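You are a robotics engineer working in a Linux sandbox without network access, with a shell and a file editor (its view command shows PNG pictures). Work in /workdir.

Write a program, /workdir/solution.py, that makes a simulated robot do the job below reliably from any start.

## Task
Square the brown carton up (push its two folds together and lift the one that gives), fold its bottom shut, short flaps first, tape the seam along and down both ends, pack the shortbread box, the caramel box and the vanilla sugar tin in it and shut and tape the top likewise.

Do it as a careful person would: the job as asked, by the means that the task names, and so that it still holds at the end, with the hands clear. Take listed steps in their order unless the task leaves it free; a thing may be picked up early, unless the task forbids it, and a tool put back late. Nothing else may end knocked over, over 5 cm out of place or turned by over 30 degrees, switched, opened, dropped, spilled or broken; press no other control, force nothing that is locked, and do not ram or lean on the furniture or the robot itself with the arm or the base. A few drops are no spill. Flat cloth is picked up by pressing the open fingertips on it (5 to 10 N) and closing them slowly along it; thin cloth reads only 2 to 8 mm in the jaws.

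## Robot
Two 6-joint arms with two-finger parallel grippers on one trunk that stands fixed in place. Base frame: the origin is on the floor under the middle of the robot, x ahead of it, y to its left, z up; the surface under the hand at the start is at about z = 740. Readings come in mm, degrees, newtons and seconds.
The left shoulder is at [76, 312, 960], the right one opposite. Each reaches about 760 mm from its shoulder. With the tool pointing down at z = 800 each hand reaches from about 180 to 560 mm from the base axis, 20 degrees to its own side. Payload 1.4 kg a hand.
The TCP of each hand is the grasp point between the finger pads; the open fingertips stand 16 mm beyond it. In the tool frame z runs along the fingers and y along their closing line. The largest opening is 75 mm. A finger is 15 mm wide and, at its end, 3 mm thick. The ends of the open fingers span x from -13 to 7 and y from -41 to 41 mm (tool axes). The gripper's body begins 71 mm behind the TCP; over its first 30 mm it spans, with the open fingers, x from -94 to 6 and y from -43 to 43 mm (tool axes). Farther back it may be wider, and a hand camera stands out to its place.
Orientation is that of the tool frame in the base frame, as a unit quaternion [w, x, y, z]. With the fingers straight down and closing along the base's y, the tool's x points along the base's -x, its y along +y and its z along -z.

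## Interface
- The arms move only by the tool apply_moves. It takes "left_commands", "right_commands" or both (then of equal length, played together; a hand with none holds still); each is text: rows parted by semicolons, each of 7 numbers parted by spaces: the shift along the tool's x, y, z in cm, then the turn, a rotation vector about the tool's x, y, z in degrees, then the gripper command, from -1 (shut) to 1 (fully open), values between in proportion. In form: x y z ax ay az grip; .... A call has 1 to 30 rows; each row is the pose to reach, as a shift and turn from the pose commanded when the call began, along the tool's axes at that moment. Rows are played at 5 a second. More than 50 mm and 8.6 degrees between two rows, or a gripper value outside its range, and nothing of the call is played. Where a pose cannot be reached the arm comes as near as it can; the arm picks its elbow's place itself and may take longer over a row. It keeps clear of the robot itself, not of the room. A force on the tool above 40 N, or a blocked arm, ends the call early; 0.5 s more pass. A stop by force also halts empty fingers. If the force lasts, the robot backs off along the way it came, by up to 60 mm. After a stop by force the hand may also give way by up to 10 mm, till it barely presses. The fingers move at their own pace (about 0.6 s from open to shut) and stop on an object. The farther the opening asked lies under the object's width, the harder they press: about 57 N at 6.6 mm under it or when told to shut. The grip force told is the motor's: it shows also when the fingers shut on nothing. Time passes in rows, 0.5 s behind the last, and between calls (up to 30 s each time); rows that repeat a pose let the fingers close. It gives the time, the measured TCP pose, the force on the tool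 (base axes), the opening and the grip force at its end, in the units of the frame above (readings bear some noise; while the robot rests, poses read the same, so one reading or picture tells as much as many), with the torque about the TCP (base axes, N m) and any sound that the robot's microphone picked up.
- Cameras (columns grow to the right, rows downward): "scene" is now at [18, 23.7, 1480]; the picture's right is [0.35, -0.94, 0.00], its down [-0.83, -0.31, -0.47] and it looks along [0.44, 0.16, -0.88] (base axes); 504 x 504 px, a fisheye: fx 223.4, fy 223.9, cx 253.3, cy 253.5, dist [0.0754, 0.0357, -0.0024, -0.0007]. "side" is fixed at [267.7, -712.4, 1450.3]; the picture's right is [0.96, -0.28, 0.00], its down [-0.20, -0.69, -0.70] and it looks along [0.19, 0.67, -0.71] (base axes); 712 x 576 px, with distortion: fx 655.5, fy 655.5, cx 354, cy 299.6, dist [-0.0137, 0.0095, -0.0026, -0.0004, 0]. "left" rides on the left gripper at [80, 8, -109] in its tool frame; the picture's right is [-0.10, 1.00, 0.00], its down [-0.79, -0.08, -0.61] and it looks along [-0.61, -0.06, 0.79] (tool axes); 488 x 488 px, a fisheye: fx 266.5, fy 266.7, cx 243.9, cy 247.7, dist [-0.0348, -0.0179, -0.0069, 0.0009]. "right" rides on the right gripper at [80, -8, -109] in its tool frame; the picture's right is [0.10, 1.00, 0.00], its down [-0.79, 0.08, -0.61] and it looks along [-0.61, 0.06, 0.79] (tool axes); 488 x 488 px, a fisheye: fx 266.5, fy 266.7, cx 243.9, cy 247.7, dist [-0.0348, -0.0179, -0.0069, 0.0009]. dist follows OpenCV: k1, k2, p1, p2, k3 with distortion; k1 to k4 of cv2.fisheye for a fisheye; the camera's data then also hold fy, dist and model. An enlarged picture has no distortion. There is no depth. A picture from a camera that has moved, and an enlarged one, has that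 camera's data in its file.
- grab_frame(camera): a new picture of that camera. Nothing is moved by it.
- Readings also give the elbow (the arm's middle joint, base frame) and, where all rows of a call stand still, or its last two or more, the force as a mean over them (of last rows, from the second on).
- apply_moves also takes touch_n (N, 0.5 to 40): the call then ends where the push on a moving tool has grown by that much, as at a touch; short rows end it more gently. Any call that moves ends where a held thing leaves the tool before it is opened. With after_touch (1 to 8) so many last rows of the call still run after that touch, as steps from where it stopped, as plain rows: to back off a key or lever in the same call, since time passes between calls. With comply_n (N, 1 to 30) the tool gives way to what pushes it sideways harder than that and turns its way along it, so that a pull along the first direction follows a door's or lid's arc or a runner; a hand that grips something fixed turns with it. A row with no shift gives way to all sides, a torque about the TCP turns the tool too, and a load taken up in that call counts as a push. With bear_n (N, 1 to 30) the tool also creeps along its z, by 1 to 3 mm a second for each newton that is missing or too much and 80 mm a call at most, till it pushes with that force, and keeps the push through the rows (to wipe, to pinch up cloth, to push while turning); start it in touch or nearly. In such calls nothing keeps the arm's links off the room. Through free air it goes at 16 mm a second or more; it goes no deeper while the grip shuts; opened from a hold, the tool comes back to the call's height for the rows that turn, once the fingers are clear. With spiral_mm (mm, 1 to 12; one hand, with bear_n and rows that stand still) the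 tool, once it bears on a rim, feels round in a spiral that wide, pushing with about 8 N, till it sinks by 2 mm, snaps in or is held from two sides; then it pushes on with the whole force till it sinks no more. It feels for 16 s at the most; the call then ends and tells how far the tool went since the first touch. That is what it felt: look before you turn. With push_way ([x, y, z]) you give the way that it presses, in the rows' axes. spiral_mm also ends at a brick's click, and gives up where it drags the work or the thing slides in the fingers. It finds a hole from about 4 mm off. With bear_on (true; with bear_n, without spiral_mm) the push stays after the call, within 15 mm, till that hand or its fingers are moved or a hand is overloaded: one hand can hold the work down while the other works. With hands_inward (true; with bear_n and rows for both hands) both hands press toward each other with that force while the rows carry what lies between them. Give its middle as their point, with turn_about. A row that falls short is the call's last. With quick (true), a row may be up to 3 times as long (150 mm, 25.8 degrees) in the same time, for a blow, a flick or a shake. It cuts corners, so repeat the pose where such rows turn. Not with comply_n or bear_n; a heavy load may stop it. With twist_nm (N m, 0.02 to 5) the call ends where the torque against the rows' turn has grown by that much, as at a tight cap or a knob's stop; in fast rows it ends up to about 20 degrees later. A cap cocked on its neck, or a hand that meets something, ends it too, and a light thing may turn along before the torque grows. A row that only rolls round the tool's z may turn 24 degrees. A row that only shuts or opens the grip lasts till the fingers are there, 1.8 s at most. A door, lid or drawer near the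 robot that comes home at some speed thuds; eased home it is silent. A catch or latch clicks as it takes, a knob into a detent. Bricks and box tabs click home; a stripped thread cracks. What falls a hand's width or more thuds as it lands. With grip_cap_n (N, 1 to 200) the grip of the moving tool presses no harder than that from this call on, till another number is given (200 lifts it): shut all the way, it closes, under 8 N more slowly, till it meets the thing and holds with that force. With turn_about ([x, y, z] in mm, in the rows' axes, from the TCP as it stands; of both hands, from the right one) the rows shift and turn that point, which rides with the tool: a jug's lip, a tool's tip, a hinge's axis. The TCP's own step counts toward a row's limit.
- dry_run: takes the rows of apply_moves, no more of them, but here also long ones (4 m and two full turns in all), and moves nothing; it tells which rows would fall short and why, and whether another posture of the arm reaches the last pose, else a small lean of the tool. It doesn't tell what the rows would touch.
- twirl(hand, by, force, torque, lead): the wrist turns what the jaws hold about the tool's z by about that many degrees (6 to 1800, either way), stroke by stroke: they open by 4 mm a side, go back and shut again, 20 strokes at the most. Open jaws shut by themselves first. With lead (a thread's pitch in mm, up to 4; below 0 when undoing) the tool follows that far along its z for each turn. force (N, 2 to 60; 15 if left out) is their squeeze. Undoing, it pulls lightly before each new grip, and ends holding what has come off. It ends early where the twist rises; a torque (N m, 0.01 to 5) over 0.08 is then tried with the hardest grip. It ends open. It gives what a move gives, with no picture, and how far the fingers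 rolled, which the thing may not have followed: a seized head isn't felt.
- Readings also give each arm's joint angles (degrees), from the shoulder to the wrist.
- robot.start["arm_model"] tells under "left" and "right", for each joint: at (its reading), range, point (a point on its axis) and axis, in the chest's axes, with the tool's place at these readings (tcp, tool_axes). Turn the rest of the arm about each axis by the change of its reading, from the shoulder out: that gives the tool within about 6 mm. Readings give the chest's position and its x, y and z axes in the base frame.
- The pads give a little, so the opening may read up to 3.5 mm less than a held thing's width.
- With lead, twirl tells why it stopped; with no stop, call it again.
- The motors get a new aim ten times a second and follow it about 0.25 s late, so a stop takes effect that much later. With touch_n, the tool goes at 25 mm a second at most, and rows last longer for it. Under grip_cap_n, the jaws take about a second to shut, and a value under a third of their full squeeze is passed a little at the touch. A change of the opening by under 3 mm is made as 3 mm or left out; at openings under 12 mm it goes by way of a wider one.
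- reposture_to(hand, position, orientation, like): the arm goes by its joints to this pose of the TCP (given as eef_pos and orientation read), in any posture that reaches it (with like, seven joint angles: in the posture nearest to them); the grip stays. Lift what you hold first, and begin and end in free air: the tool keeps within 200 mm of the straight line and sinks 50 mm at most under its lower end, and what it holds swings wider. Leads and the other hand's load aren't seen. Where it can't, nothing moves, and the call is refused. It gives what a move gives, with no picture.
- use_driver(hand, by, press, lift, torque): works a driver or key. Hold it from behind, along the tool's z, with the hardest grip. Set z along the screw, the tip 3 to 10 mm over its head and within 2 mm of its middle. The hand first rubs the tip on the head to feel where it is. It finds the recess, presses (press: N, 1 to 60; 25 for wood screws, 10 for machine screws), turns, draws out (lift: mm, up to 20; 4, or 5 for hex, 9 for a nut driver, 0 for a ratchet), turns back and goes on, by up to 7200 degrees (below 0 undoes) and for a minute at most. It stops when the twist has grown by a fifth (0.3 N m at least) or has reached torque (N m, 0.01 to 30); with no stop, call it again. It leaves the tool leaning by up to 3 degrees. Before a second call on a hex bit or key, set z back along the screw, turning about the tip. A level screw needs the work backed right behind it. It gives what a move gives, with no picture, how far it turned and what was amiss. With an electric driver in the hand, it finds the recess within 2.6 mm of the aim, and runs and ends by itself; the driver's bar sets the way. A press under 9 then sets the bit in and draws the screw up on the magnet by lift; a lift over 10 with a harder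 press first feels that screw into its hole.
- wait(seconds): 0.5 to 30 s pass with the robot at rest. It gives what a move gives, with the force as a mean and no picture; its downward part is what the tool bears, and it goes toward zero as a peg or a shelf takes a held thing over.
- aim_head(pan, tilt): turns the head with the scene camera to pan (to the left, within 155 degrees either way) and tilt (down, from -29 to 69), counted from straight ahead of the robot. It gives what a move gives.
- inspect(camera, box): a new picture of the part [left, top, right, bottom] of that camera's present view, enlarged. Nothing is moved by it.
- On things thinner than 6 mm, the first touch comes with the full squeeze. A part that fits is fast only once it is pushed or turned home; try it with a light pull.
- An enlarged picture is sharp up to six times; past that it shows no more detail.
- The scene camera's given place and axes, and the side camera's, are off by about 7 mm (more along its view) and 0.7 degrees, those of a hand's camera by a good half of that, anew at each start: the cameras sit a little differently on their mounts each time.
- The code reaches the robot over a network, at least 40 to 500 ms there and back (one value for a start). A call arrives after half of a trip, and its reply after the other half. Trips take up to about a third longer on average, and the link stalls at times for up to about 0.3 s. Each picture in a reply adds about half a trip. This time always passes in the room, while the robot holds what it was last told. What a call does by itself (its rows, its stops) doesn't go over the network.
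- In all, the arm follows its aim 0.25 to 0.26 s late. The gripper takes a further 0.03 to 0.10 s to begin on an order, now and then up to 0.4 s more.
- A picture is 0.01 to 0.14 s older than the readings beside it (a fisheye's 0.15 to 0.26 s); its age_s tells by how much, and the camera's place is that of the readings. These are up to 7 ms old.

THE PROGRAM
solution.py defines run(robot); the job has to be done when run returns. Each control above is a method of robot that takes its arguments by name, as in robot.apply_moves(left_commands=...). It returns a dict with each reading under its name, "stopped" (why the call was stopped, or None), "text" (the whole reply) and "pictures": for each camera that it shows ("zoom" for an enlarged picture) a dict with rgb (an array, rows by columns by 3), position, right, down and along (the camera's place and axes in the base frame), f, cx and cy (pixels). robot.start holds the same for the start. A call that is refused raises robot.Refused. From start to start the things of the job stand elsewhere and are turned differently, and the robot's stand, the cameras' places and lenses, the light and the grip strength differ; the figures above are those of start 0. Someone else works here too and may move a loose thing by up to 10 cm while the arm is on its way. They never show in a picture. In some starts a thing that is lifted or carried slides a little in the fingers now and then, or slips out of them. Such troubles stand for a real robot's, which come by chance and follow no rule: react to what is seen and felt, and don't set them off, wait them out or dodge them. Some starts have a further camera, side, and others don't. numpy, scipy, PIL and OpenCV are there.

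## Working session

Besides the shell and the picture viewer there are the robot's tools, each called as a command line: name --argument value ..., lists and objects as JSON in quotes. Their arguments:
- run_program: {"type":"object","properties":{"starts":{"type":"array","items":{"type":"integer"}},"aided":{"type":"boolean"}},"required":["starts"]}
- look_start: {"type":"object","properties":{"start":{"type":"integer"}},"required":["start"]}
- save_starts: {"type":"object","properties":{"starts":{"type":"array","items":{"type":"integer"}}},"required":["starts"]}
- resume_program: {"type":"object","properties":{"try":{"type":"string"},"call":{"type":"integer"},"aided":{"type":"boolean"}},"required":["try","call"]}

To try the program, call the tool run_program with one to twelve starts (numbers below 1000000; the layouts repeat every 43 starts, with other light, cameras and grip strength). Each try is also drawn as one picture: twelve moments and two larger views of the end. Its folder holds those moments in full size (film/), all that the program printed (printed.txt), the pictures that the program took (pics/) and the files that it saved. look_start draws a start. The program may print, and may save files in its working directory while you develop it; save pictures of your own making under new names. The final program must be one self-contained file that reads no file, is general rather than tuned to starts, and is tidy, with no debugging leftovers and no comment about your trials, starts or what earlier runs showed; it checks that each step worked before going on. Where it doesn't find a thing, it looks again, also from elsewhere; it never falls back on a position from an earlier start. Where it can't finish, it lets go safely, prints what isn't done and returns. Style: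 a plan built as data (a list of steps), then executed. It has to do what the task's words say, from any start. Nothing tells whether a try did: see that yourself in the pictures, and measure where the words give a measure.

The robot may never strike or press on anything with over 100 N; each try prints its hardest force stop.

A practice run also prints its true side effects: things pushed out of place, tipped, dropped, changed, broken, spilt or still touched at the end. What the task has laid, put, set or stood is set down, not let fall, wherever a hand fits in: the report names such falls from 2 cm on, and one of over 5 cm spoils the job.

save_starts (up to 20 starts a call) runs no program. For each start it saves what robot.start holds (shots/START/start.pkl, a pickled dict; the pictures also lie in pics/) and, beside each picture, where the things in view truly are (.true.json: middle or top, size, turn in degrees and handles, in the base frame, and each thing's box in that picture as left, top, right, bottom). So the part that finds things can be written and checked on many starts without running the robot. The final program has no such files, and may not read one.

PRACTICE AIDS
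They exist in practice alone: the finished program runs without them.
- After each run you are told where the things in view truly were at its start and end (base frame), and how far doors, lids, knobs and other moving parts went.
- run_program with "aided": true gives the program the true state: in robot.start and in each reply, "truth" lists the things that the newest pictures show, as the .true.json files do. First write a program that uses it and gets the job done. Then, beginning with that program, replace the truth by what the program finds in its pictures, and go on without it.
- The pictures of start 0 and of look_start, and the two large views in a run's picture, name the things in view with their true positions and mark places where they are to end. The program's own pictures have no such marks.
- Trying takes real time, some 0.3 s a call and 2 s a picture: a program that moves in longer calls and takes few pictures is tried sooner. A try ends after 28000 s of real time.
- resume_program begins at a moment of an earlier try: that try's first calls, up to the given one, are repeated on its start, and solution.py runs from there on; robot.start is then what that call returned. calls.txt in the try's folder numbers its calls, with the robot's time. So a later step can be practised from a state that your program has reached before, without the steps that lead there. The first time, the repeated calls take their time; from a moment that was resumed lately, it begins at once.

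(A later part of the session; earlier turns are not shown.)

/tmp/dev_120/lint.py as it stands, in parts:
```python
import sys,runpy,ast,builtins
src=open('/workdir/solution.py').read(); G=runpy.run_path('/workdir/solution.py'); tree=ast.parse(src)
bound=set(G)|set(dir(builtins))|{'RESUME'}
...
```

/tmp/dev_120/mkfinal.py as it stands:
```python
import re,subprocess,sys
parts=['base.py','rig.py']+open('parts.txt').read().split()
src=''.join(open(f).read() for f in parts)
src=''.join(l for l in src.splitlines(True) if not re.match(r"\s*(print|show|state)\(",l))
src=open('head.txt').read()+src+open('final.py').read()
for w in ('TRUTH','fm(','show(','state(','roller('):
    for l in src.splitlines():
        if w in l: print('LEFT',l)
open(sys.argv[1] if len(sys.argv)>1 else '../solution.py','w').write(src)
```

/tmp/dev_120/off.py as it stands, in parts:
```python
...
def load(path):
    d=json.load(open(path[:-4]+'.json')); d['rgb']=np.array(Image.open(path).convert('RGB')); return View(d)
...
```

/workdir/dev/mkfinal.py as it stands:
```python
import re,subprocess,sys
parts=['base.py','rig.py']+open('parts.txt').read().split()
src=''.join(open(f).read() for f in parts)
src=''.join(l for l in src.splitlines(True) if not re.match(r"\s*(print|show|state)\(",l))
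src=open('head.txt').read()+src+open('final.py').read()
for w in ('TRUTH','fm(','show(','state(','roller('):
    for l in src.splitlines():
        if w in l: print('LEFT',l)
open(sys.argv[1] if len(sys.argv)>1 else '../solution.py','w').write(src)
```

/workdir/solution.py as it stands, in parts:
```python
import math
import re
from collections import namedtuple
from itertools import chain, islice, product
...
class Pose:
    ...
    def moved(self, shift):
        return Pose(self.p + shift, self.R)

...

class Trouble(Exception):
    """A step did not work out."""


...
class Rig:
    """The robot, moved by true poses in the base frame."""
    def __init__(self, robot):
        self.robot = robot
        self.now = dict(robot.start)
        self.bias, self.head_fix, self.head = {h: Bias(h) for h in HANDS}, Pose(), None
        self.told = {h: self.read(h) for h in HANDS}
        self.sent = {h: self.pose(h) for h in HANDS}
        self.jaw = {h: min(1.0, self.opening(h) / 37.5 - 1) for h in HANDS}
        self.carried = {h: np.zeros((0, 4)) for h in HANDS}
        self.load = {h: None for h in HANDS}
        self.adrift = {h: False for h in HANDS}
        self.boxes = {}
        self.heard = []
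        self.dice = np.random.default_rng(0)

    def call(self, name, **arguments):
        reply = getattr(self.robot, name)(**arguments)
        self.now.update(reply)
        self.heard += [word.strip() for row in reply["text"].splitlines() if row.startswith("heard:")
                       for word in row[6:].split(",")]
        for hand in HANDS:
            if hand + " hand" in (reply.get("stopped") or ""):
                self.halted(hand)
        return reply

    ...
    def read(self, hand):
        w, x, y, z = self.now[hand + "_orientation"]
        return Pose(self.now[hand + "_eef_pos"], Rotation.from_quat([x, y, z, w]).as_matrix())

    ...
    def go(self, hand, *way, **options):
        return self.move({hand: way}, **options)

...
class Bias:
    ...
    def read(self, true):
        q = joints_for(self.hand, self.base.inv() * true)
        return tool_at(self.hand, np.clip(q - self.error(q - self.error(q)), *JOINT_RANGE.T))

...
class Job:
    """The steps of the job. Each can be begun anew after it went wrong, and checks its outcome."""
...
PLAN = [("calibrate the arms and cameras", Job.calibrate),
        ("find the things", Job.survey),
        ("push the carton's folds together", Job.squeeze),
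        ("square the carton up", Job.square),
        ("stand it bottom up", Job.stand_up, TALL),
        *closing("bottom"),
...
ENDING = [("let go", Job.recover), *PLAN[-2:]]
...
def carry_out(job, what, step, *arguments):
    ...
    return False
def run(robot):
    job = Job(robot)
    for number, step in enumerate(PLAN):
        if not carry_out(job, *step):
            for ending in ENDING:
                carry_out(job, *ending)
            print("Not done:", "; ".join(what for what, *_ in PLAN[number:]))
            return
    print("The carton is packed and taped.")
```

```bash
cd /workdir/dev; rm -rf /tmp/dev_121; mkdir /tmp/dev_121; cp *.py *.txt /tmp/dev_121/ 2>/dev/null; python3 mkfinal.py /workdir/dev/final_build.py; python3 mkfinal.py; python3 lint.py; cd /workdir; head -22 solution.py
python3 - <<'EOF'
s=open('/workdir/dev/final_build.py').read()
a='''    def call(self, name, **arguments):
'''
assert s.count(a)==1
s=s.replace(a,a+'''        elapsed, clock = os.times().elapsed - self.begun, self.now["clock"]
        if elapsed > PATIENCE or clock > max(1900, elapsed / 1.15):
            raise OutOfTime
''')
a='''        self.robot = robot
'''
assert s.count(a)==1
s=s.replace(a,'''        self.robot, self.begun = robot, os.times().elapsed
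''')
s=s.replace('import math\n','import math\nimport os\n',1)
a='class Trouble(Exception):'
s=s.replace(a,'''PATIENCE = 54 * 60


class OutOfTime(BaseException):
    """The job has taken longer than the time allowed for it."""


'''+a,1)
i=s.index('def run(robot):')
s=s[:i]+'''def run(robot):
    job = Job(robot)
    for number, step in enumerate(PLAN):
        try:
            if carry_out(job, *step):
                continue
            for ending in ENDING:
                carry_out(job, *ending)
        except OutOfTime:
            print("The time is up.")
        print("Not done:", "; ".join(what for what, *_ in PLAN[number:]))
        return
    print("The carton is packed and taped at %.0f s." % job.rig.now["clock"])
'''
open('/workdir/solution.py','w').write(s)
EOF
diff dev/final_build.py solution.py | head -50; python3 - <<'EOF'
import pickle,sys
sys.path.insert(0,'/workdir'); import solution as S
class Fk:
    class Refused(Exception): pass
    start=pickle.load(open('/workdir/shots/0/start.pkl','rb'))
    def apply_moves(s,**k): return dict(text='',stopped=None,clock=5.0)
r=S.Rig(Fk()); r.go('left',r.sent['left'].moved(-100*S.Z)); print('ok',r.now['clock'])
S.PATIENCE=-1; S.run(Fk())
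EOF
rm -rf /workdir/__pycache__
```

```text
built
"""Squares a flat carton up, folds and tapes its bottom, packs three goods in it, and folds and tapes its top.

The job is the list PLAN at the end of this file. Lengths are in mm, angles in degrees and forces in N.
"""
import math
import re
from collections import namedtuple
from itertools import chain, islice, product
from operator import attrgetter

import cv2
import numpy as np
from scipy import ndimage, optimize
from scipy.spatial.distance import cdist
from scipy.spatial.transform import Rotation

X, Y, Z = np.eye(3)
HANDS = ("left", "right")
SIGN = {"left": 1.0, "right": -1.0}


# ---------------------------------------------------------------- geometry
5a6
> import os
325a327,333
> PATIENCE = 54 * 60
> 
> 
> class OutOfTime(BaseException):
>     """The job has taken longer than the time allowed for it."""
> 
> 
364c372
<         self.robot = robot
---
>         self.robot, self.begun = robot, os.times().elapsed
377a386,388
>         elapsed, clock = os.times().elapsed - self.begun, self.now["clock"]
>         if elapsed > PATIENCE or clock > max(1900, elapsed / 1.15):
>             raise OutOfTime
2679c2690,2692
<         if not carry_out(job, *step):
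---
>         try:
>             if carry_out(job, *step):
>                 continue
2682,2684c2695,2699
<             print("Not done:", "; ".join(what for what, *_ in PLAN[number:]))
<             return
<     print("The carton is packed and taped.")
---
>         except OutOfTime:
>             print("The time is up.")
>         print("Not done:", "; ".join(what for what, *_ in PLAN[number:]))
>         return
>     print("The carton is packed and taped at %.0f s." % job.rig.now["clock"])
ok 5.0
The time is up.
Not done: calibrate the arms and cameras; find the things; push the carton's folds together; square the carton up; stand it bottom up; fold the bottom's left short flap; fold the bottom's right short flap; pinch the bottom's left short flap level; pinch the bottom's right short flap level; fold the bottom's near long flap; fold the bottom's far long flap; tape the bottom along and down both ends; roll it on to its side; stand it on its bottom; pack the shortbread box; pack the caramel box; pack the vanilla sugar tin; fold the top's left short flap; fold the top's right short flap; pinch the top's left short flap level; pinch the top's right short flap level; fold the top's near long flap; fold the top's far long flap; tape the top along and down both ends; put the tape gun back; take the hands clear
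```

run_program --starts '[87,91,94,98,101,105,109,113,117,118,120,124]' --aided false

```text
start 87: the program ran to its end; ended at 1670 s after 630 calls; force stops 0; side effects: none; picture: runs/121_start87/film.png
truly, at the start (base frame, mm): shortbread box middle [562.0, 291.0, 769.0], turned 91.0 degrees; brown carton inside top [463.0, 3.0, 818.0], turned -99.0 degrees; caramel box middle [457.0, 287.0, 766.0], turned 95.0 degrees; vanilla sugar tin middle [351.0, 294.0, 768.0], turned 99.0 degrees; sweets board middle [457.0, 287.0, 744.0], turned 95.0 degrees; brown carton back bottom flap middle [397.0, -139.0, 751.0], turned to 0.0 degrees (shut 90.0, open 0.0); brown carton front bottom flap middle [419.0, 9.0, 742.0], turned to 0.0 degrees (shut 90.0, open 0.0); brown carton right bottom flap middle [396.0, -174.0, 744.0], turned to -0.0 degrees (shut 90.0, open 0.0); brown carton left bottom flap middle [428.0, 43.0, 748.0], turned to 0.0 degrees (shut 90.0, open 0.0); brown carton back wall middle [485.0, -152.0, 751.0], turned to 178.0 degrees (shut 90.0, open 0.0); brown carton right wall middle [480.0, -187.0, 744.0], turned to 2.0 degrees (shut 90.0, open 0.0); brown carton left wall middle [512.0, 31.0, 748.0], turned to 2.0 degrees (shut 90.0, open 0.0); brown carton back top flap middle [573.0, -165.0, 751.0], turned to 0.0 degrees (shut 90.0, open 0.0); brown carton right top flap middle [564.0, -199.0, 744.0], turned to -0.0 degrees (shut 90.0, open 0.0); brown carton front top flap middle [595.0, -17.0, 742.0], turned to 0.0 degrees (shut 90.0, open 0.0); brown carton left top flap middle [596.0, 18.0, 748.0], turned to 0.0 degrees (shut 90.0, open 0.0)
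truly, at the end (base frame, mm): shortbread box middle [426.0, -205.0, 767.0], turned -48.0 degrees; brown carton inside top [453.0, -168.0, 748.0], turned -51.0 degrees; caramel box middle [471.0, -138.0, 765.0], turned -47.0 degrees; vanilla sugar tin middle [442.0, -167.0, 805.0], turned -138.0 degrees; red tape gun middle [445.0, -443.0, 778.0], turned 8.0 degrees; tape board middle [460.0, -441.0, 744.0], turned -87.0 degrees; brown carton back wall middle [391.0, -214.0, 792.0], turned to 88.8 degrees (shut 90.0, open 0.0); sweets board middle [457.0, 287.0, 744.0], turned 95.0 degrees
truly, parts that move: brown carton back bottom flap turns from 90 (shut) to 0 (open) degrees: 0 at the start, -17.6 to 90.4 on the way, 90 at the end; brown carton front bottom flap turns from 90 (shut) to 0 (open) degrees: 0 at the start, 0 to 90.4 on the way, 90 at the end; brown carton right bottom flap turns from 90 (shut) to 0 (open) degrees: -0 at the start, -0 to 152.4 on the way, 89.7 at the end; brown carton left bottom flap turns from 90 (shut) to 0 (open) degrees: 0 at the start, 0 to 153.4 on the way, 89.7 at the end; brown carton back wall turns from 90 (shut) to 0 (open) degrees: 178 at the start, 45 to 178 on the way, 88.8 at the end; brown carton right wall turns from 90 (shut) to 0 (open) degrees: 2 at the start, 2 to 135 on the way, 91.2 at the end; brown carton left wall turns from 90 (shut) to 0 (open) degrees: 2 at the start, 2 to 135 on the way, 91.2 at the end; brown carton back top flap turns from 90 (shut) to 0 (open) degrees: 0 at the start, -1.9 to 90.3 on the way, 90.2 at the end
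Trying to push the carton's folds together: the carton's folds do not give
Trying to pack the caramel box: the caramel box is not between the fingers
Trying to pack the caramel box: a move was stopped: stopped in row 14 (left hand): the held thing left the tool; the commanded pose is now the measured one
The carton is packed and taped at 1670 s.

start 91: the program ran to its end; ended at 1382 s after 525 calls; force stops 0; side effects: none; picture: runs/121_start91/film.png
truly, at the start (base frame, mm): brown carton middle [456.0, -8.0, 742.0], turned -85.0 degrees; shortbread box middle [461.0, 413.0, 769.0], turned -175.0 degrees; brown carton inside top [411.0, -12.0, 818.0], turned -85.0 degrees; caramel box middle [474.0, 309.0, 766.0], turned -170.0 degrees; vanilla sugar tin middle [476.0, 203.0, 768.0], turned -166.0 degrees; brown carton front bottom flap middle [367.0, -16.0, 742.0], turned to 0.0 degrees (shut 90.0, open 0.0); brown carton left bottom flap middle [368.0, 19.0, 748.0], turned to 0.0 degrees (shut 90.0, open 0.0); brown carton back bottom flap middle [381.0, -165.0, 751.0], turned to 0.0 degrees (shut 90.0, open 0.0); brown carton right bottom flap middle [388.0, -200.0, 744.0], turned to -0.0 degrees (shut 90.0, open 0.0); brown carton left wall middle [453.0, 27.0, 748.0], turned to 2.0 degrees (shut 90.0, open 0.0); brown carton back wall middle [469.0, -158.0, 751.0], turned to 178.0 degrees (shut 90.0, open 0.0); brown carton right wall middle [472.0, -193.0, 744.0], turned to 2.0 degrees (shut 90.0, open 0.0); brown carton left top flap middle [537.0, 34.0, 748.0], turned to 0.0 degrees (shut 90.0, open 0.0); brown carton front top flap middle [544.0, 0.0, 742.0], turned to 0.0 degrees (shut 90.0, open 0.0); brown carton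 back top flap middle [558.0, -150.0, 751.0], turned to 0.0 degrees (shut 90.0, open 0.0); brown carton right top flap middle [557.0, -185.0, 744.0], turned to -0.0 degrees (shut 90.0, open 0.0)
truly, at the end (base frame, mm): brown carton middle [516.0, -119.0, 792.0], turned -52.0 degrees; shortbread box middle [430.0, -200.0, 767.0], turned 134.0 degrees; brown carton inside top [455.0, -166.0, 748.0], turned -52.0 degrees; caramel box middle [475.0, -138.0, 765.0], turned -49.0 degrees; vanilla sugar tin middle [437.0, -170.0, 806.0], turned -141.0 degrees; red tape gun middle [505.0, -479.0, 778.0], turned 6.0 degrees; tape board middle [517.0, -477.0, 744.0], turned -89.0 degrees; brown carton back wall middle [393.0, -210.0, 792.0], turned to 88.8 degrees (shut 90.0, open 0.0); sweets board middle [474.0, 309.0, 744.0], turned -170.0 degrees
truly, parts that move: brown carton front bottom flap turns from 90 (shut) to 0 (open) degrees: 0 at the start, -0.1 to 90.4 on the way, 90 at the end; brown carton left bottom flap turns from 90 (shut) to 0 (open) degrees: 0 at the start, 0 to 152.3 on the way, 89.7 at the end; brown carton back bottom flap turns from 90 (shut) to 0 (open) degrees: 0 at the start, -19.1 to 90.4 on the way, 90 at the end; brown carton right bottom flap turns from 90 (shut) to 0 (open) degrees: -0 at the start, -0 to 152.9 on the way, 89.7 at the end; brown carton left wall turns from 90 (shut) to 0 (open) degrees: 2 at the start, 2 to 135 on the way, 91.2 at the end; brown carton back wall turns from 90 (shut) to 0 (open) degrees: 178 at the start, 45 to 178 on the way, 88.8 at the end; brown carton right wall turns from 90 (shut) to 0 (open) degrees: 2 at the start, 2 to 135 on the way, 91.2 at the end; brown carton left top flap turns from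 90 (shut) to 0 (open) degrees: 0 at the start, -1.4 to 148.6 on the way, 90.1 at the end
The carton is packed and taped at 1381 s.

start 94: the program ran to its end; ended at 1522 s after 579 calls; force stops 0; side effects: none; picture: runs/121_start94/film.png
truly, at the start (base frame, mm): brown carton middle [486.0, -108.0, 742.0], turned -82.0 degrees; shortbread box middle [455.0, 256.0, 769.0], turned -134.0 degrees; brown carton inside top [442.0, -114.0, 818.0], turned -82.0 degrees; caramel box middle [533.0, 185.0, 766.0], turned -130.0 degrees; vanilla sugar tin middle [604.0, 106.0, 768.0], turned -126.0 degrees; brown carton left bottom flap middle [398.0, -84.0, 748.0], turned to 0.0 degrees (shut 90.0, open 0.0); brown carton front bottom flap middle [398.0, -120.0, 742.0], turned to 0.0 degrees (shut 90.0, open 0.0); brown carton left wall middle [482.0, -73.0, 748.0], turned to 2.0 degrees (shut 90.0, open 0.0); brown carton back bottom flap middle [419.0, -268.0, 751.0], turned to 0.0 degrees (shut 90.0, open 0.0); brown carton right bottom flap middle [428.0, -303.0, 744.0], turned to -0.0 degrees (shut 90.0, open 0.0); brown carton back wall middle [507.0, -256.0, 751.0], turned to 178.0 degrees (shut 90.0, open 0.0); brown carton left top flap middle [566.0, -61.0, 748.0], turned to 0.0 degrees (shut 90.0, open 0.0); brown carton right wall middle [512.0, -291.0, 744.0], turned to 2.0 degrees (shut 90.0, open 0.0); brown carton front top flap middle [574.0, -96.0, 742.0], turned to 0.0 degrees (shut 90.0, open 0.0); sweets board middle [533.0, 185.0, 744.0], turned -130.0 degrees
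truly, at the end (base frame, mm): brown carton middle [530.0, -102.0, 792.0], turned -51.0 degrees; shortbread box middle [449.0, -187.0, 767.0], turned 131.0 degrees; brown carton inside top [470.0, -150.0, 748.0], turned -51.0 degrees; caramel box middle [498.0, -133.0, 765.0], turned 131.0 degrees; vanilla sugar tin middle [453.0, -156.0, 806.0], turned 40.0 degrees
truly, parts that move: brown carton left bottom flap turns from 90 (shut) to 0 (open) degrees: 0 at the start, 0 to 151.9 on the way, 89.7 at the end; brown carton front bottom flap turns from 90 (shut) to 0 (open) degrees: 0 at the start, -0.7 to 90.4 on the way, 90 at the end; brown carton left wall turns from 90 (shut) to 0 (open) degrees: 2 at the start, 2 to 133 on the way, 91.2 at the end; brown carton back bottom flap turns from 90 (shut) to 0 (open) degrees: 0 at the start, -19.3 to 90.4 on the way, 90 at the end; brown carton right bottom flap turns from 90 (shut) to 0 (open) degrees: -0 at the start, -0 to 151.9 on the way, 89.7 at the end; brown carton back wall turns from 90 (shut) to 0 (open) degrees: 178 at the start, 47 to 178 on the way, 88.8 at the end; brown carton left top flap turns from 90 (shut) to 0 (open) degrees: 0 at the start, 0 to 149.7 on the way, 90.6 at the end; brown carton right wall turns from 90 (shut) to 0 (open) degrees: 2 at the start, 2 to 133 on the way, 91.2 at the end
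Trying to tape the bottom along and down both ends: a move was stopped: stopped in row 7 (right hand): the held thing left the tool; the commanded pose is now the measured one
The carton is packed and taped at 1522 s.

start 98: the program ran to its end; ended at 1417 s after 529 calls; force stops 0; side effects: none; picture: runs/121_start98/film.png
truly, at the start (base frame, mm): brown carton middle [398.0, -155.0, 742.0], turned -90.0 degrees; shortbread box middle [424.0, 234.0, 769.0], turned 147.0 degrees; brown carton inside top [353.0, -155.0, 818.0], turned -90.0 degrees; caramel box middle [369.0, 144.0, 766.0], turned 152.0 degrees; vanilla sugar tin middle [306.0, 58.0, 768.0], turned 156.0 degrees; sweets board middle [369.0, 144.0, 744.0], turned 152.0 degrees; brown carton front bottom flap middle [309.0, -155.0, 742.0], turned to 0.0 degrees (shut 90.0, open 0.0); brown carton left bottom flap middle [313.0, -120.0, 748.0], turned to 0.0 degrees (shut 90.0, open 0.0); brown carton back bottom flap middle [309.0, -305.0, 751.0], turned to 0.0 degrees (shut 90.0, open 0.0); brown carton left wall middle [398.0, -120.0, 748.0], turned to 2.0 degrees (shut 90.0, open 0.0); brown carton back wall middle [398.0, -305.0, 751.0], turned to 178.0 degrees (shut 90.0, open 0.0); brown carton right bottom flap middle [313.0, -340.0, 744.0], turned to -0.0 degrees (shut 90.0, open 0.0); brown carton right wall middle [398.0, -340.0, 744.0], turned to 2.0 degrees (shut 90.0, open 0.0); brown carton front top flap middle [487.0, -155.0, 742.0], turned to 0.0 degrees (shut 90.0, open 0.0); brown carton left top flap middle [483.0, -120.0, 748.0], turned to 0.0 degrees (shut 90.0, open 0.0); brown carton back top flap middle [487.0, -305.0, 751.0], turned to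 0.0 degrees (shut 90.0, open 0.0)
truly, at the end (base frame, mm): shortbread box middle [420.0, -154.0, 767.0], turned 125.0 degrees; brown carton inside top [465.0, -147.0, 748.0], turned -52.0 degrees; caramel box middle [495.0, -132.0, 765.0], turned -51.0 degrees; vanilla sugar tin middle [451.0, -157.0, 806.0], turned 38.0 degrees; red tape gun middle [454.0, -578.0, 778.0], turned 7.0 degrees; tape board middle [466.0, -577.0, 744.0], turned -88.0 degrees
truly, parts that move: brown carton front bottom flap turns from 90 (shut) to 0 (open) degrees: 0 at the start, -1.5 to 90.4 on the way, 90 at the end; brown carton left bottom flap turns from 90 (shut) to 0 (open) degrees: 0 at the start, 0 to 151.6 on the way, 89.7 at the end; brown carton back bottom flap turns from 90 (shut) to 0 (open) degrees: 0 at the start, -40.1 to 90.4 on the way, 90 at the end; brown carton left wall turns from 90 (shut) to 0 (open) degrees: 2 at the start, 2 to 133.2 on the way, 88.4 at the end; brown carton back wall turns from 90 (shut) to 0 (open) degrees: 178 at the start, 46.8 to 178 on the way, 91.6 at the end; brown carton right bottom flap turns from 90 (shut) to 0 (open) degrees: -0 at the start, -0 to 150.5 on the way, 89.7 at the end; brown carton right wall turns from 90 (shut) to 0 (open) degrees: 2 at the start, 2 to 133.2 on the way, 88.4 at the end; brown carton front top flap turns from 90 (shut) to 0 (open) degrees: 0 at the start, -28.2 to 90.3 on the way, 90.3 at the end
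The carton is packed and taped at 1417 s.

start 101: the program ran to its end; ended at 1450 s after 533 calls; force stops 0; side effects: none; picture: runs/121_start101/film.png
truly, at the start (base frame, mm): brown carton middle [353.0, -156.0, 742.0], turned -92.0 degrees; shortbread box middle [427.0, 154.0, 769.0], turned 106.0 degrees; brown carton inside top [308.0, -154.0, 818.0], turned -92.0 degrees; caramel box middle [326.0, 123.0, 766.0], turned 110.0 degrees; vanilla sugar tin middle [222.0, 102.0, 768.0], turned 114.0 degrees; sweets board middle [326.0, 123.0, 744.0], turned 110.0 degrees; brown carton left bottom flap middle [270.0, -117.0, 748.0], turned to 0.0 degrees (shut 90.0, open 0.0); brown carton front bottom flap middle [264.0, -152.0, 742.0], turned to 0.0 degrees (shut 90.0, open 0.0); brown carton left wall middle [354.0, -121.0, 748.0], turned to 2.0 degrees (shut 90.0, open 0.0); brown carton back bottom flap middle [258.0, -302.0, 751.0], turned to 0.0 degrees (shut 90.0, open 0.0); brown carton back wall middle [347.0, -305.0, 751.0], turned to 178.0 degrees (shut 90.0, open 0.0); brown carton left top flap middle [439.0, -124.0, 748.0], turned to 0.0 degrees (shut 90.0, open 0.0); brown carton front top flap middle [442.0, -159.0, 742.0], turned to 0.0 degrees (shut 90.0, open 0.0); brown carton right bottom flap middle [261.0, -337.0, 744.0], turned to -0.0 degrees (shut 90.0, open 0.0); brown carton right wall middle [346.0, -341.0, 744.0], turned to 2.0 degrees (shut 90.0, open 0.0); brown carton back top flap middle [436.0, -309.0, 751.0], turned to 0.0 degrees (shut 90.0, open 0.0)
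truly, at the end (base frame, mm): shortbread box middle [386.0, -209.0, 767.0], turned -52.0 degrees; brown carton inside top [412.0, -171.0, 748.0], turned -55.0 degrees; caramel box middle [440.0, -156.0, 765.0], turned -53.0 degrees; vanilla sugar tin middle [403.0, -172.0, 805.0], turned 37.0 degrees; red tape gun middle [461.0, -584.0, 778.0], turned 0.0 degrees; tape board middle [475.0, -586.0, 744.0], turned -95.0 degrees; brown carton back wall middle [347.0, -213.0, 792.0], turned to 88.8 degrees (shut 90.0, open 0.0); brown carton back top flap middle [378.0, -191.0, 843.0], turned to 89.9 degrees (shut 90.0, open 0.0); brown carton right top flap middle [454.0, -230.0, 839.0], turned to 90.0 degrees (shut 90.0, open 0.0)
truly, parts that move: brown carton left bottom flap turns from 90 (shut) to 0 (open) degrees: 0 at the start, 0 to 152.3 on the way, 89.7 at the end; brown carton front bottom flap turns from 90 (shut) to 0 (open) degrees: 0 at the start, -1.5 to 90.4 on the way, 90 at the end; brown carton left wall turns from 90 (shut) to 0 (open) degrees: 2 at the start, 2 to 132.9 on the way, 91.2 at the end; brown carton back bottom flap turns from 90 (shut) to 0 (open) degrees: 0 at the start, -41.4 to 90.4 on the way, 90 at the end; brown carton back wall turns from 90 (shut) to 0 (open) degrees: 178 at the start, 47.1 to 178 on the way, 88.8 at the end; brown carton left top flap turns from 90 (shut) to 0 (open) degrees: 0 at the start, 0 to 150.1 on the way, 90.8 at the end; brown carton front top flap turns from 90 (shut) to 0 (open) degrees: 0 at the start, -37.5 to 90.3 on the way, 90.3 at the end; brown carton right bottom flap turns from 90 (shut) to 0 (open) degrees: -0 at the start, -0 to 151.8 on the way, 89.7 at the end
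The carton is packed and taped at 1450 s.

start 105: the program ran to its end; ended at 1642 s after 542 calls; force stops 0; side effects: none; picture: runs/121_start105/film.png
truly, at the start (base frame, mm): shortbread box middle [483.0, 331.0, 769.0], turned -136.0 degrees; brown carton inside top [442.0, -30.0, 818.0], turned -116.0 degrees; caramel box middle [557.0, 257.0, 766.0], turned -132.0 degrees; vanilla sugar tin middle [626.0, 176.0, 768.0], turned -128.0 degrees; brown carton back bottom flap middle [338.0, -146.0, 751.0], turned to 0.0 degrees (shut 90.0, open 0.0); brown carton right bottom flap middle [326.0, -179.0, 744.0], turned to -0.0 degrees (shut 90.0, open 0.0); brown carton front bottom flap middle [402.0, -11.0, 742.0], turned to 0.0 degrees (shut 90.0, open 0.0); brown carton left bottom flap middle [421.0, 19.0, 748.0], turned to 0.0 degrees (shut 90.0, open 0.0); brown carton back wall middle [418.0, -184.0, 751.0], turned to 178.0 degrees (shut 90.0, open 0.0); brown carton right wall middle [403.0, -216.0, 744.0], turned to 2.0 degrees (shut 90.0, open 0.0); brown carton left wall middle [498.0, -17.0, 748.0], turned to 2.0 degrees (shut 90.0, open 0.0); brown carton back top flap middle [498.0, -222.0, 751.0], turned to 0.0 degrees (shut 90.0, open 0.0); brown carton right top flap middle [479.0, -252.0, 744.0], turned to -0.0 degrees (shut 90.0, open 0.0); brown carton front top flap middle [563.0, -87.0, 742.0], turned to 0.0 degrees (shut 90.0, open 0.0); brown carton left top flap middle [574.0, -54.0, 748.0], turned to 0.0 degrees (shut 90.0, open 0.0)
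truly, at the end (base frame, mm): shortbread box middle [426.0, -200.0, 767.0], turned 128.0 degrees; brown carton inside top [452.0, -164.0, 748.0], turned -54.0 degrees; caramel box middle [479.0, -145.0, 765.0], turned -52.0 degrees; vanilla sugar tin middle [441.0, -164.0, 805.0], turned 38.0 degrees; red tape gun middle [529.0, -497.0, 778.0], turned 10.0 degrees; tape board middle [544.0, -495.0, 744.0], turned -84.0 degrees
truly, parts that move: brown carton back bottom flap turns from 90 (shut) to 0 (open) degrees: 0 at the start, -15.5 to 90.5 on the way, 90 at the end; brown carton right bottom flap turns from 90 (shut) to 0 (open) degrees: -0 at the start, -0 to 152.3 on the way, 89.7 at the end; brown carton front bottom flap turns from 90 (shut) to 0 (open) degrees: 0 at the start, -0.2 to 90.5 on the way, 90 at the end; brown carton left bottom flap turns from 90 (shut) to 0 (open) degrees: 0 at the start, 0 to 154.5 on the way, 89.7 at the end; brown carton back wall turns from 90 (shut) to 0 (open) degrees: 178 at the start, 45 to 178 on the way, 88.7 at the end; brown carton right wall turns from 90 (shut) to 0 (open) degrees: 2 at the start, 2 to 135 on the way, 91.3 at the end; brown carton left wall turns from 90 (shut) to 0 (open) degrees: 2 at the start, 2 to 135 on the way, 91.3 at the end; brown carton back top flap turns from 90 (shut) to 0 (open) degrees: 0 at the start, -2.2 to 90.4 on the way, 90 at the end
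The carton is packed and taped at 1642 s.

start 109: the program ran to its end; ended at 1043 s after 428 calls; force stops 0; side effects: none; picture: runs/121_start109/film.png
truly, at the start (base frame, mm): brown carton middle [446.0, -110.0, 742.0], turned -91.0 degrees; shortbread box middle [477.0, 118.0, 769.0], turned 36.0 degrees; brown carton inside top [402.0, -109.0, 818.0], turned -91.0 degrees; caramel box middle [413.0, 202.0, 766.0], turned 40.0 degrees; vanilla sugar tin middle [358.0, 292.0, 768.0], turned 44.0 degrees; brown carton left bottom flap middle [362.0, -74.0, 748.0], turned to 0.0 degrees (shut 90.0, open 0.0); brown carton front bottom flap middle [357.0, -109.0, 742.0], turned to 0.0 degrees (shut 90.0, open 0.0); brown carton back bottom flap middle [356.0, -259.0, 751.0], turned to 0.0 degrees (shut 90.0, open 0.0); brown carton left wall middle [447.0, -75.0, 748.0], turned to 2.0 degrees (shut 90.0, open 0.0); brown carton right bottom flap middle [359.0, -294.0, 744.0], turned to -0.0 degrees (shut 90.0, open 0.0); brown carton back wall middle [445.0, -260.0, 751.0], turned to 178.0 degrees (shut 90.0, open 0.0); brown carton left top flap middle [532.0, -76.0, 748.0], turned to 0.0 degrees (shut 90.0, open 0.0); brown carton right wall middle [444.0, -295.0, 744.0], turned to 2.0 degrees (shut 90.0, open 0.0); brown carton front top flap middle [535.0, -111.0, 742.0], turned to 0.0 degrees (shut 90.0, open 0.0); sweets board middle [413.0, 202.0, 744.0], turned 40.0 degrees; brown carton back top flap middle [534.0, -261.0, 751.0], turned to 0.0 degrees (shut 90.0, open 0.0)
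truly, at the end (base frame, mm): brown carton middle [362.0, -191.0, 866.0], turned -52.0 degrees; shortbread box middle [477.0, 118.0, 769.0], turned 36.0 degrees; brown carton inside top [423.0, -144.0, 911.0], turned -52.0 degrees; caramel box middle [413.0, 202.0, 766.0], turned 40.0 degrees; vanilla sugar tin middle [374.0, 267.0, 768.0], turned 44.0 degrees; red tape gun middle [483.0, -538.0, 778.0], turned 5.0 degrees; tape board middle [495.0, -540.0, 744.0], turned -90.0 degrees; brown carton front bottom flap middle [362.0, -191.0, 955.0], turned to -1.4 degrees (shut 90.0, open 0.0); brown carton right bottom flap middle [482.0, -216.0, 942.0], turned to 40.4 degrees (shut 90.0, open 0.0)
truly, parts that move: brown carton left bottom flap turns from 90 (shut) to 0 (open) degrees: 0 at the start, 0 to 75 on the way, 40.4 at the end; brown carton front bottom flap turns from 90 (shut) to 0 (open) degrees: 0 at the start, -1.5 to 0.2 on the way, -1.4 at the end; brown carton back bottom flap turns from 90 (shut) to 0 (open) degrees: 0 at the start, -31.4 to 0 on the way, -10.1 at the end; brown carton left wall turns from 90 (shut) to 0 (open) degrees: 2 at the start, 2 to 131.2 on the way, 85.2 at the end; brown carton right bottom flap turns from 90 (shut) to 0 (open) degrees: -0 at the start, -0 to 75.1 on the way, 40.4 at the end; brown carton back wall turns from 90 (shut) to 0 (open) degrees: 178 at the start, 48.8 to 178 on the way, 94.8 at the end; brown carton left top flap turns from 90 (shut) to 0 (open) degrees: 0 at the start, 0 to 0 on the way, 0 at the end; brown carton right wall turns from 90 (shut) to 0 (open) degrees: 2 at the start, 2 to 131.2 on the way, 85.2 at the end
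Trying to fold the bottom's right short flap: the carton was not found
Trying to fold the bottom's right short flap: the carton was not found
Trying to fold the bottom's right short flap: the carton was not found
Trying to fold the bottom's right short flap: the carton was not found
Trying to fold the bottom's right short flap: the carton was not found
Trying to fold the bottom's right short flap: the carton was not found
Trying to fold the bottom's right short flap: the carton was not found
Trying to let go: the carton was not found
Trying to let go: the carton was not found
Trying to let go: the carton was not found
Trying to let go: the carton was not found
Trying to let go: the carton was not found
Trying to let go: the carton was not found
Trying to let go: the carton was not found
Not done: fold the bottom's right short flap; pinch the bottom's left short flap level; pinch the bottom's right short flap level; fold the bottom's near long flap; fold the bottom's far long flap; tape the bottom along and down both ends; roll it on to its side; stand it on its bottom; pack the shortbread box; pack the caramel box; pack the vanilla sugar tin; fold the top's left short flap; fold the top's right short flap; pinch the top's left short flap level; pinch the top's right short flap level; fold the top's near long flap; fold the top's far long flap; tape the top along and down both ends; put the tape gun back; take the hands clear

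start 113: the program ran to its end; ended at 1504 s after 553 calls; force stops 0; side effects: none; picture: runs/121_start113/film.png
truly, at the start (base frame, mm): brown carton middle [392.0, -107.0, 742.0], turned -74.0 degrees; shortbread box middle [612.0, 286.0, 769.0], turned 129.0 degrees; brown carton inside top [349.0, -119.0, 818.0], turned -74.0 degrees; caramel box middle [532.0, 217.0, 766.0], turned 133.0 degrees; vanilla sugar tin middle [446.0, 156.0, 768.0], turned 138.0 degrees; brown carton left bottom flap middle [301.0, -97.0, 748.0], turned to 0.0 degrees (shut 90.0, open 0.0); brown carton front bottom flap middle [307.0, -132.0, 742.0], turned to 0.0 degrees (shut 90.0, open 0.0); brown carton left wall middle [382.0, -73.0, 748.0], turned to 2.0 degrees (shut 90.0, open 0.0); brown carton back bottom flap middle [349.0, -276.0, 751.0], turned to 0.0 degrees (shut 90.0, open 0.0); brown carton left top flap middle [464.0, -49.0, 748.0], turned to 0.0 degrees (shut 90.0, open 0.0); brown carton front top flap middle [477.0, -82.0, 742.0], turned to 0.0 degrees (shut 90.0, open 0.0); brown carton back wall middle [434.0, -251.0, 751.0], turned to 178.0 degrees (shut 90.0, open 0.0); brown carton right bottom flap middle [362.0, -308.0, 744.0], turned to -0.0 degrees (shut 90.0, open 0.0); brown carton right wall middle [444.0, -285.0, 744.0], turned to 2.0 degrees (shut 90.0, open 0.0); brown carton back top flap middle [519.0, -226.0, 751.0], turned to 0.0 degrees (shut 90.0, open 0.0); brown carton right top flap middle [526.0, -261.0, 744.0], turned to -0.0 degrees (shut 90.0, open 0.0)
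truly, at the end (base frame, mm): brown carton middle [528.0, -103.0, 792.0], turned -51.0 degrees; shortbread box middle [450.0, -191.0, 767.0], turned -50.0 degrees; brown carton inside top [468.0, -151.0, 748.0], turned -51.0 degrees; caramel box middle [506.0, -137.0, 763.0], turned 129.0 degrees; vanilla sugar tin middle [453.0, -159.0, 806.0], turned 41.0 degrees; red tape gun middle [421.0, -517.0, 778.0], turned -7.0 degrees; tape board middle [416.0, -509.0, 744.0], turned -102.0 degrees
truly, parts that move: brown carton left bottom flap turns from 90 (shut) to 0 (open) degrees: 0 at the start, 0 to 151.9 on the way, 89.7 at the end; brown carton front bottom flap turns from 90 (shut) to 0 (open) degrees: 0 at the start, -1.6 to 90.4 on the way, 90 at the end; brown carton left wall turns from 90 (shut) to 0 (open) degrees: 2 at the start, 2 to 132.5 on the way, 91.2 at the end; brown carton back bottom flap turns from 90 (shut) to 0 (open) degrees: 0 at the start, -43.3 to 90.4 on the way, 90 at the end; brown carton left top flap turns from 90 (shut) to 0 (open) degrees: 0 at the start, 0 to 149.3 on the way, 90.4 at the end; brown carton front top flap turns from 90 (shut) to 0 (open) degrees: 0 at the start, -3.9 to 90.3 on the way, 90.2 at the end; brown carton back wall turns from 90 (shut) to 0 (open) degrees: 178 at the start, 47.5 to 178 on the way, 88.8 at the end; brown carton right bottom flap turns from 90 (shut) to 0 (open) degrees: -0 at the start, -0 to 153.5 on the way, 89.7 at the end
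Trying to tape the bottom along and down both ends: a move was stopped: stopped in row 5 (right hand): the held thing left the tool; the commanded pose is now the measured one
The carton is packed and taped at 1504 s.

start 117: the program ran to its end; ended at 1860 s after 646 calls; force stops 0; side effects: none; picture: runs/121_start117/film.png
truly, at the start (base frame, mm): brown carton middle [551.0, -210.0, 742.0], turned -78.0 degrees; shortbread box middle [442.0, 228.0, 769.0], turned -176.0 degrees; brown carton inside top [507.0, -219.0, 818.0], turned -78.0 degrees; caramel box middle [452.0, 123.0, 766.0], turned -172.0 degrees; vanilla sugar tin middle [451.0, 17.0, 768.0], turned -168.0 degrees; brown carton left bottom flap middle [461.0, -193.0, 748.0], turned to 0.0 degrees (shut 90.0, open 0.0); brown carton front bottom flap middle [464.0, -228.0, 742.0], turned to 0.0 degrees (shut 90.0, open 0.0); brown carton back bottom flap middle [494.0, -375.0, 751.0], turned to 0.0 degrees (shut 90.0, open 0.0); brown carton left wall middle [544.0, -176.0, 748.0], turned to 2.0 degrees (shut 90.0, open 0.0); brown carton back wall middle [581.0, -357.0, 751.0], turned to 178.0 degrees (shut 90.0, open 0.0); brown carton left top flap middle [627.0, -158.0, 748.0], turned to 0.0 degrees (shut 90.0, open 0.0); sweets board middle [452.0, 123.0, 744.0], turned -172.0 degrees; brown carton front top flap middle [638.0, -192.0, 742.0], turned to 0.0 degrees (shut 90.0, open 0.0); brown carton back top flap middle [668.0, -339.0, 751.0], turned to 0.0 degrees (shut 90.0, open 0.0)
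truly, at the end (base frame, mm): brown carton middle [588.0, -281.0, 792.0], turned -65.0 degrees; shortbread box middle [488.0, -343.0, 767.0], turned -64.0 degrees; brown carton inside top [519.0, -314.0, 748.0], turned -65.0 degrees; caramel box middle [550.0, -300.0, 765.0], turned 115.0 degrees; vanilla sugar tin middle [500.0, -317.0, 806.0], turned 27.0 degrees; red tape gun middle [465.0, -651.0, 778.0], turned 24.0 degrees; tape board middle [525.0, -668.0, 744.0], turned -84.0 degrees; brown carton right wall middle [567.0, -417.0, 792.0], turned to 88.7 degrees (shut 90.0, open 0.0); brown carton right top flap middle [557.0, -396.0, 870.0], turned to 37.1 degrees (shut 90.0, open 0.0); brown carton back wall middle [451.0, -350.0, 792.0], turned to 91.3 degrees (shut 90.0, open 0.0); brown carton back top flap middle [451.0, -350.0, 881.0], turned to 0.0 degrees (shut 90.0, open 0.0); brown carton right bottom flap middle [550.0, -382.0, 745.0], turned to 89.7 degrees (shut 90.0, open 0.0); brown carton back bottom flap middle [485.0, -333.0, 742.0], turned to 90.0 degrees (shut 90.0, open 0.0); brown carton front bottom flap middle [554.0, -298.0, 742.0], turned to 90.0 degrees (shut 90.0, open 0.0)
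truly, parts that move: brown carton left bottom flap turns from 90 (shut) to 0 (open) degrees: 0 at the start, 0 to 151 on the way, 89.7 at the end; brown carton front bottom flap turns from 90 (shut) to 0 (open) degrees: 0 at the start, 0 to 90.4 on the way, 90 at the end; brown carton back bottom flap turns from 90 (shut) to 0 (open) degrees: 0 at the start, -16.5 to 90.4 on the way, 90 at the end; brown carton left wall turns from 90 (shut) to 0 (open) degrees: 2 at the start, 2 to 133.3 on the way, 88.7 at the end; brown carton back wall turns from 90 (shut) to 0 (open) degrees: 178 at the start, 46.7 to 178 on the way, 91.3 at the end; brown carton left top flap turns from 90 (shut) to 0 (open) degrees: 0 at the start, -1.5 to 151.4 on the way, 89.3 at the end; brown carton front top flap turns from 90 (shut) to 0 (open) degrees: 0 at the start, -38.8 to 5.6 on the way, -12.4 at the end; brown carton back top flap turns from 90 (shut) to 0 (open) degrees: 0 at the start, -1.1 to 6.2 on the way, 0 at the end
Trying to pinch the top's right short flap level: the flap does not stay level
Trying to pinch the top's right short flap level: the flap does not stay level
Trying to pinch the top's right short flap level: the flap does not stay level
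Trying to pinch the top's right short flap level: the flap does not stay level
Trying to pinch the top's right short flap level: the flap does not stay level
Trying to pinch the top's right short flap level: the flap does not stay level
Trying to pinch the top's right short flap level: the flap does not stay level
The time is up.
Not done: pinch the top's right short flap level; fold the top's near long flap; fold the top's far long flap; tape the top along and down both ends; put the tape gun back; take the hands clear

start 118: the program ran to its end; ended at 1448 s after 507 calls; force stops 0; side effects: none; picture: runs/121_start118/film.png
truly, at the start (base frame, mm): brown carton middle [377.0, -51.0, 742.0], turned -101.0 degrees; shortbread box middle [303.0, 212.0, 769.0], turned -89.0 degrees; brown carton inside top [334.0, -43.0, 818.0], turned -101.0 degrees; caramel box middle [408.0, 217.0, 766.0], turned -85.0 degrees; vanilla sugar tin middle [514.0, 211.0, 768.0], turned -81.0 degrees; brown carton back bottom flap middle [262.0, -182.0, 751.0], turned to 0.0 degrees (shut 90.0, open 0.0); brown carton back wall middle [349.0, -198.0, 751.0], turned to 178.0 degrees (shut 90.0, open 0.0); sweets board middle [408.0, 217.0, 744.0], turned -85.0 degrees; brown carton front bottom flap middle [290.0, -34.0, 742.0], turned to 0.0 degrees (shut 90.0, open 0.0); brown carton left bottom flap middle [301.0, -1.0, 748.0], turned to 0.0 degrees (shut 90.0, open 0.0); brown carton left wall middle [384.0, -17.0, 748.0], turned to 2.0 degrees (shut 90.0, open 0.0); brown carton back top flap middle [436.0, -215.0, 751.0], turned to 0.0 degrees (shut 90.0, open 0.0); brown carton front top flap middle [465.0, -68.0, 742.0], turned to 0.0 degrees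 (shut 90.0, open 0.0); brown carton left top flap middle [467.0, -33.0, 748.0], turned to 0.0 degrees (shut 90.0, open 0.0); carton leaflet middle [723.0, -85.0, 873.0], turned -91.0 degrees
truly, at the end (base frame, mm): brown carton middle [515.0, -113.0, 792.0], turned -51.0 degrees; shortbread box middle [431.0, -198.0, 767.0], turned 131.0 degrees; brown carton inside top [456.0, -161.0, 748.0], turned -51.0 degrees; caramel box middle [482.0, -142.0, 765.0], turned -49.0 degrees; vanilla sugar tin middle [445.0, -163.0, 805.0], turned -139.0 degrees; red tape gun middle [449.0, -539.0, 778.0], turned 24.0 degrees; tape board middle [460.0, -530.0, 744.0], turned -70.0 degrees; brown carton back wall middle [394.0, -207.0, 792.0], turned to 88.8 degrees (shut 90.0, open 0.0)
truly, parts that move: brown carton back bottom flap turns from 90 (shut) to 0 (open) degrees: 0 at the start, -29.6 to 90.4 on the way, 90 at the end; brown carton back wall turns from 90 (shut) to 0 (open) degrees: 178 at the start, 46 to 178 on the way, 88.8 at the end; brown carton front bottom flap turns from 90 (shut) to 0 (open) degrees: 0 at the start, 0 to 90.4 on the way, 90 at the end; brown carton left bottom flap turns from 90 (shut) to 0 (open) degrees: 0 at the start, -0.1 to 151.8 on the way, 89.7 at the end; brown carton left wall turns from 90 (shut) to 0 (open) degrees: 2 at the start, 2 to 134 on the way, 91.2 at the end; brown carton back top flap turns from 90 (shut) to 0 (open) degrees: 0 at the start, -3.7 to 90.3 on the way, 90.2 at the end; brown carton front top flap turns from 90 (shut) to 0 (open) degrees: 0 at the start, -28.7 to 90.3 on the way, 90.2 at the end; brown carton left top flap turns from 90 (shut) to 0 (open) degrees: 0 at the start, 0 to 149.7 on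 the way, 90.5 at the end
The carton is packed and taped at 1446 s.

start 120: the program ran to its end; ended at 1732 s after 645 calls; force stops 0; side effects: none; picture: runs/121_start120/film.png
truly, at the start (base frame, mm): brown carton middle [367.0, -210.0, 742.0], turned -100.0 degrees; shortbread box middle [307.0, 24.0, 769.0], turned -36.0 degrees; brown carton inside top [323.0, -202.0, 818.0], turned -100.0 degrees; caramel box middle [366.0, 111.0, 766.0], turned -31.0 degrees; vanilla sugar tin middle [434.0, 193.0, 768.0], turned -27.0 degrees; sweets board middle [366.0, 111.0, 744.0], turned -31.0 degrees; brown carton front bottom flap middle [280.0, -195.0, 742.0], turned to 0.0 degrees (shut 90.0, open 0.0); brown carton left bottom flap middle [289.0, -161.0, 748.0], turned to 0.0 degrees (shut 90.0, open 0.0); brown carton back bottom flap middle [255.0, -343.0, 751.0], turned to 0.0 degrees (shut 90.0, open 0.0); brown carton left wall middle [373.0, -175.0, 748.0], turned to 2.0 degrees (shut 90.0, open 0.0); brown carton back wall middle [342.0, -358.0, 751.0], turned to 178.0 degrees (shut 90.0, open 0.0); brown carton right bottom flap middle [253.0, -378.0, 744.0], turned to -0.0 degrees (shut 90.0, open 0.0); brown carton right wall middle [336.0, -393.0, 744.0], turned to 2.0 degrees (shut 90.0, open 0.0); brown carton front top flap middle [455.0, -225.0, 742.0], turned to 0.0 degrees (shut 90.0, open 0.0); brown carton left top flap middle [457.0, -189.0, 748.0], turned to 0.0 degrees (shut 90.0, open 0.0); brown carton back top flap middle [430.0, -372.0, 751.0], turned to 0.0 degrees (shut 90.0, open 0.0)
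truly, at the end (base frame, mm): brown carton middle [531.0, -100.0, 792.0], turned -50.0 degrees; shortbread box middle [446.0, -187.0, 767.0], turned 131.0 degrees; brown carton inside top [472.0, -150.0, 748.0], turned -50.0 degrees; caramel box middle [497.0, -132.0, 765.0], turned 132.0 degrees; vanilla sugar tin middle [454.0, -160.0, 806.0], turned -139.0 degrees; red tape gun middle [377.0, -668.0, 778.0], turned 6.0 degrees; tape board middle [395.0, -667.0, 744.0], turned -88.0 degrees
truly, parts that move: brown carton front bottom flap turns from 90 (shut) to 0 (open) degrees: 0 at the start, -1.4 to 90.4 on the way, 90 at the end; brown carton left bottom flap turns from 90 (shut) to 0 (open) degrees: 0 at the start, 0 to 150.7 on the way, 89.7 at the end; brown carton back bottom flap turns from 90 (shut) to 0 (open) degrees: 0 at the start, -28.6 to 90.5 on the way, 90 at the end; brown carton left wall turns from 90 (shut) to 0 (open) degrees: 2 at the start, 2 to 132.4 on the way, 91.2 at the end; brown carton back wall turns from 90 (shut) to 0 (open) degrees: 178 at the start, 47.6 to 178 on the way, 88.8 at the end; brown carton right bottom flap turns from 90 (shut) to 0 (open) degrees: -0 at the start, -0.3 to 153.9 on the way, 89.7 at the end; brown carton right wall turns from 90 (shut) to 0 (open) degrees: 2 at the start, 2 to 132.4 on the way, 91.2 at the end; brown carton front top flap turns from 90 (shut) to 0 (open) degrees: 0 at the start, -29.3 to 90.3 on the way, 90.3 at the end
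Trying to pack the vanilla sugar tin: a move was stopped: stopped in row 12 (left hand): the held thing left the tool; the commanded pose is now the measured one
Trying to pack the vanilla sugar tin: the vanilla sugar tin is not between the fingers
Trying to tape the top along and down both ends: the tape does not stick to the right end
The carton is packed and taped at 1731 s.

start 124: the program ran to its end; ended at 1562 s after 586 calls; force stops 0; side effects: none; picture: runs/121_start124/film.png
truly, at the start (base frame, mm): brown carton middle [386.0, -52.0, 742.0], turned -88.0 degrees; shortbread box middle [446.0, 362.0, 769.0], turned -171.0 degrees; brown carton inside top [342.0, -54.0, 818.0], turned -88.0 degrees; caramel box middle [465.0, 259.0, 766.0], turned -167.0 degrees; vanilla sugar tin middle [475.0, 153.0, 768.0], turned -162.0 degrees; brown carton left bottom flap middle [300.0, -20.0, 748.0], turned to 0.0 degrees (shut 90.0, open 0.0); brown carton front bottom flap middle [297.0, -56.0, 742.0], turned to 0.0 degrees (shut 90.0, open 0.0); brown carton left wall middle [385.0, -17.0, 748.0], turned to 2.0 degrees (shut 90.0, open 0.0); brown carton back bottom flap middle [303.0, -205.0, 751.0], turned to 0.0 degrees (shut 90.0, open 0.0); brown carton back wall middle [391.0, -202.0, 751.0], turned to 178.0 degrees (shut 90.0, open 0.0); brown carton right bottom flap middle [308.0, -240.0, 744.0], turned to -0.0 degrees (shut 90.0, open 0.0); brown carton left top flap middle [470.0, -15.0, 748.0], turned to 0.0 degrees (shut 90.0, open 0.0); brown carton right wall middle [393.0, -238.0, 744.0], turned to 2.0 degrees (shut 90.0, open 0.0); brown carton front top flap middle [475.0, -49.0, 742.0], turned to 0.0 degrees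 (shut 90.0, open 0.0); brown carton back top flap middle [480.0, -199.0, 751.0], turned to 0.0 degrees (shut 90.0, open 0.0); brown carton right top flap middle [477.0, -235.0, 744.0], turned to -0.0 degrees (shut 90.0, open 0.0)
truly, at the end (base frame, mm): brown carton middle [516.0, -111.0, 792.0], turned -52.0 degrees; shortbread box middle [436.0, -195.0, 767.0], turned 130.0 degrees; brown carton inside top [455.0, -158.0, 748.0], turned -52.0 degrees; caramel box middle [483.0, -138.0, 765.0], turned -50.0 degrees; vanilla sugar tin middle [437.0, -170.0, 806.0], turned 40.0 degrees; red tape gun middle [506.0, -495.0, 778.0], turned 0.0 degrees; tape board middle [521.0, -495.0, 744.0], turned -94.0 degrees
truly, parts that move: brown carton left bottom flap turns from 90 (shut) to 0 (open) degrees: 0 at the start, 0 to 153.3 on the way, 89.7 at the end; brown carton front bottom flap turns from 90 (shut) to 0 (open) degrees: 0 at the start, -1.5 to 90.4 on the way, 90 at the end; brown carton left wall turns from 90 (shut) to 0 (open) degrees: 2 at the start, 2 to 132.5 on the way, 91.2 at the end; brown carton back bottom flap turns from 90 (shut) to 0 (open) degrees: 0 at the start, -40.4 to 90.4 on the way, 90 at the end; brown carton back wall turns from 90 (shut) to 0 (open) degrees: 178 at the start, 47.5 to 178 on the way, 88.8 at the end; brown carton right bottom flap turns from 90 (shut) to 0 (open) degrees: -0 at the start, -0 to 151.9 on the way, 89.7 at the end; brown carton left top flap turns from 90 (shut) to 0 (open) degrees: 0 at the start, 0 to 150.3 on the way, 91 at the end; brown carton right wall turns from 90 (shut) to 0 (open) degrees: 2 at the start, 2 to 132.5 on the way, 91.2 at the end
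Trying to pack the shortbread box: the shortbread box is not between the fingers
Trying to pack the caramel box: a move was stopped: stopped in row 6 (left hand): the held thing left the tool; the commanded pose is now the measured one
The carton is packed and taped at 1562 s.
```

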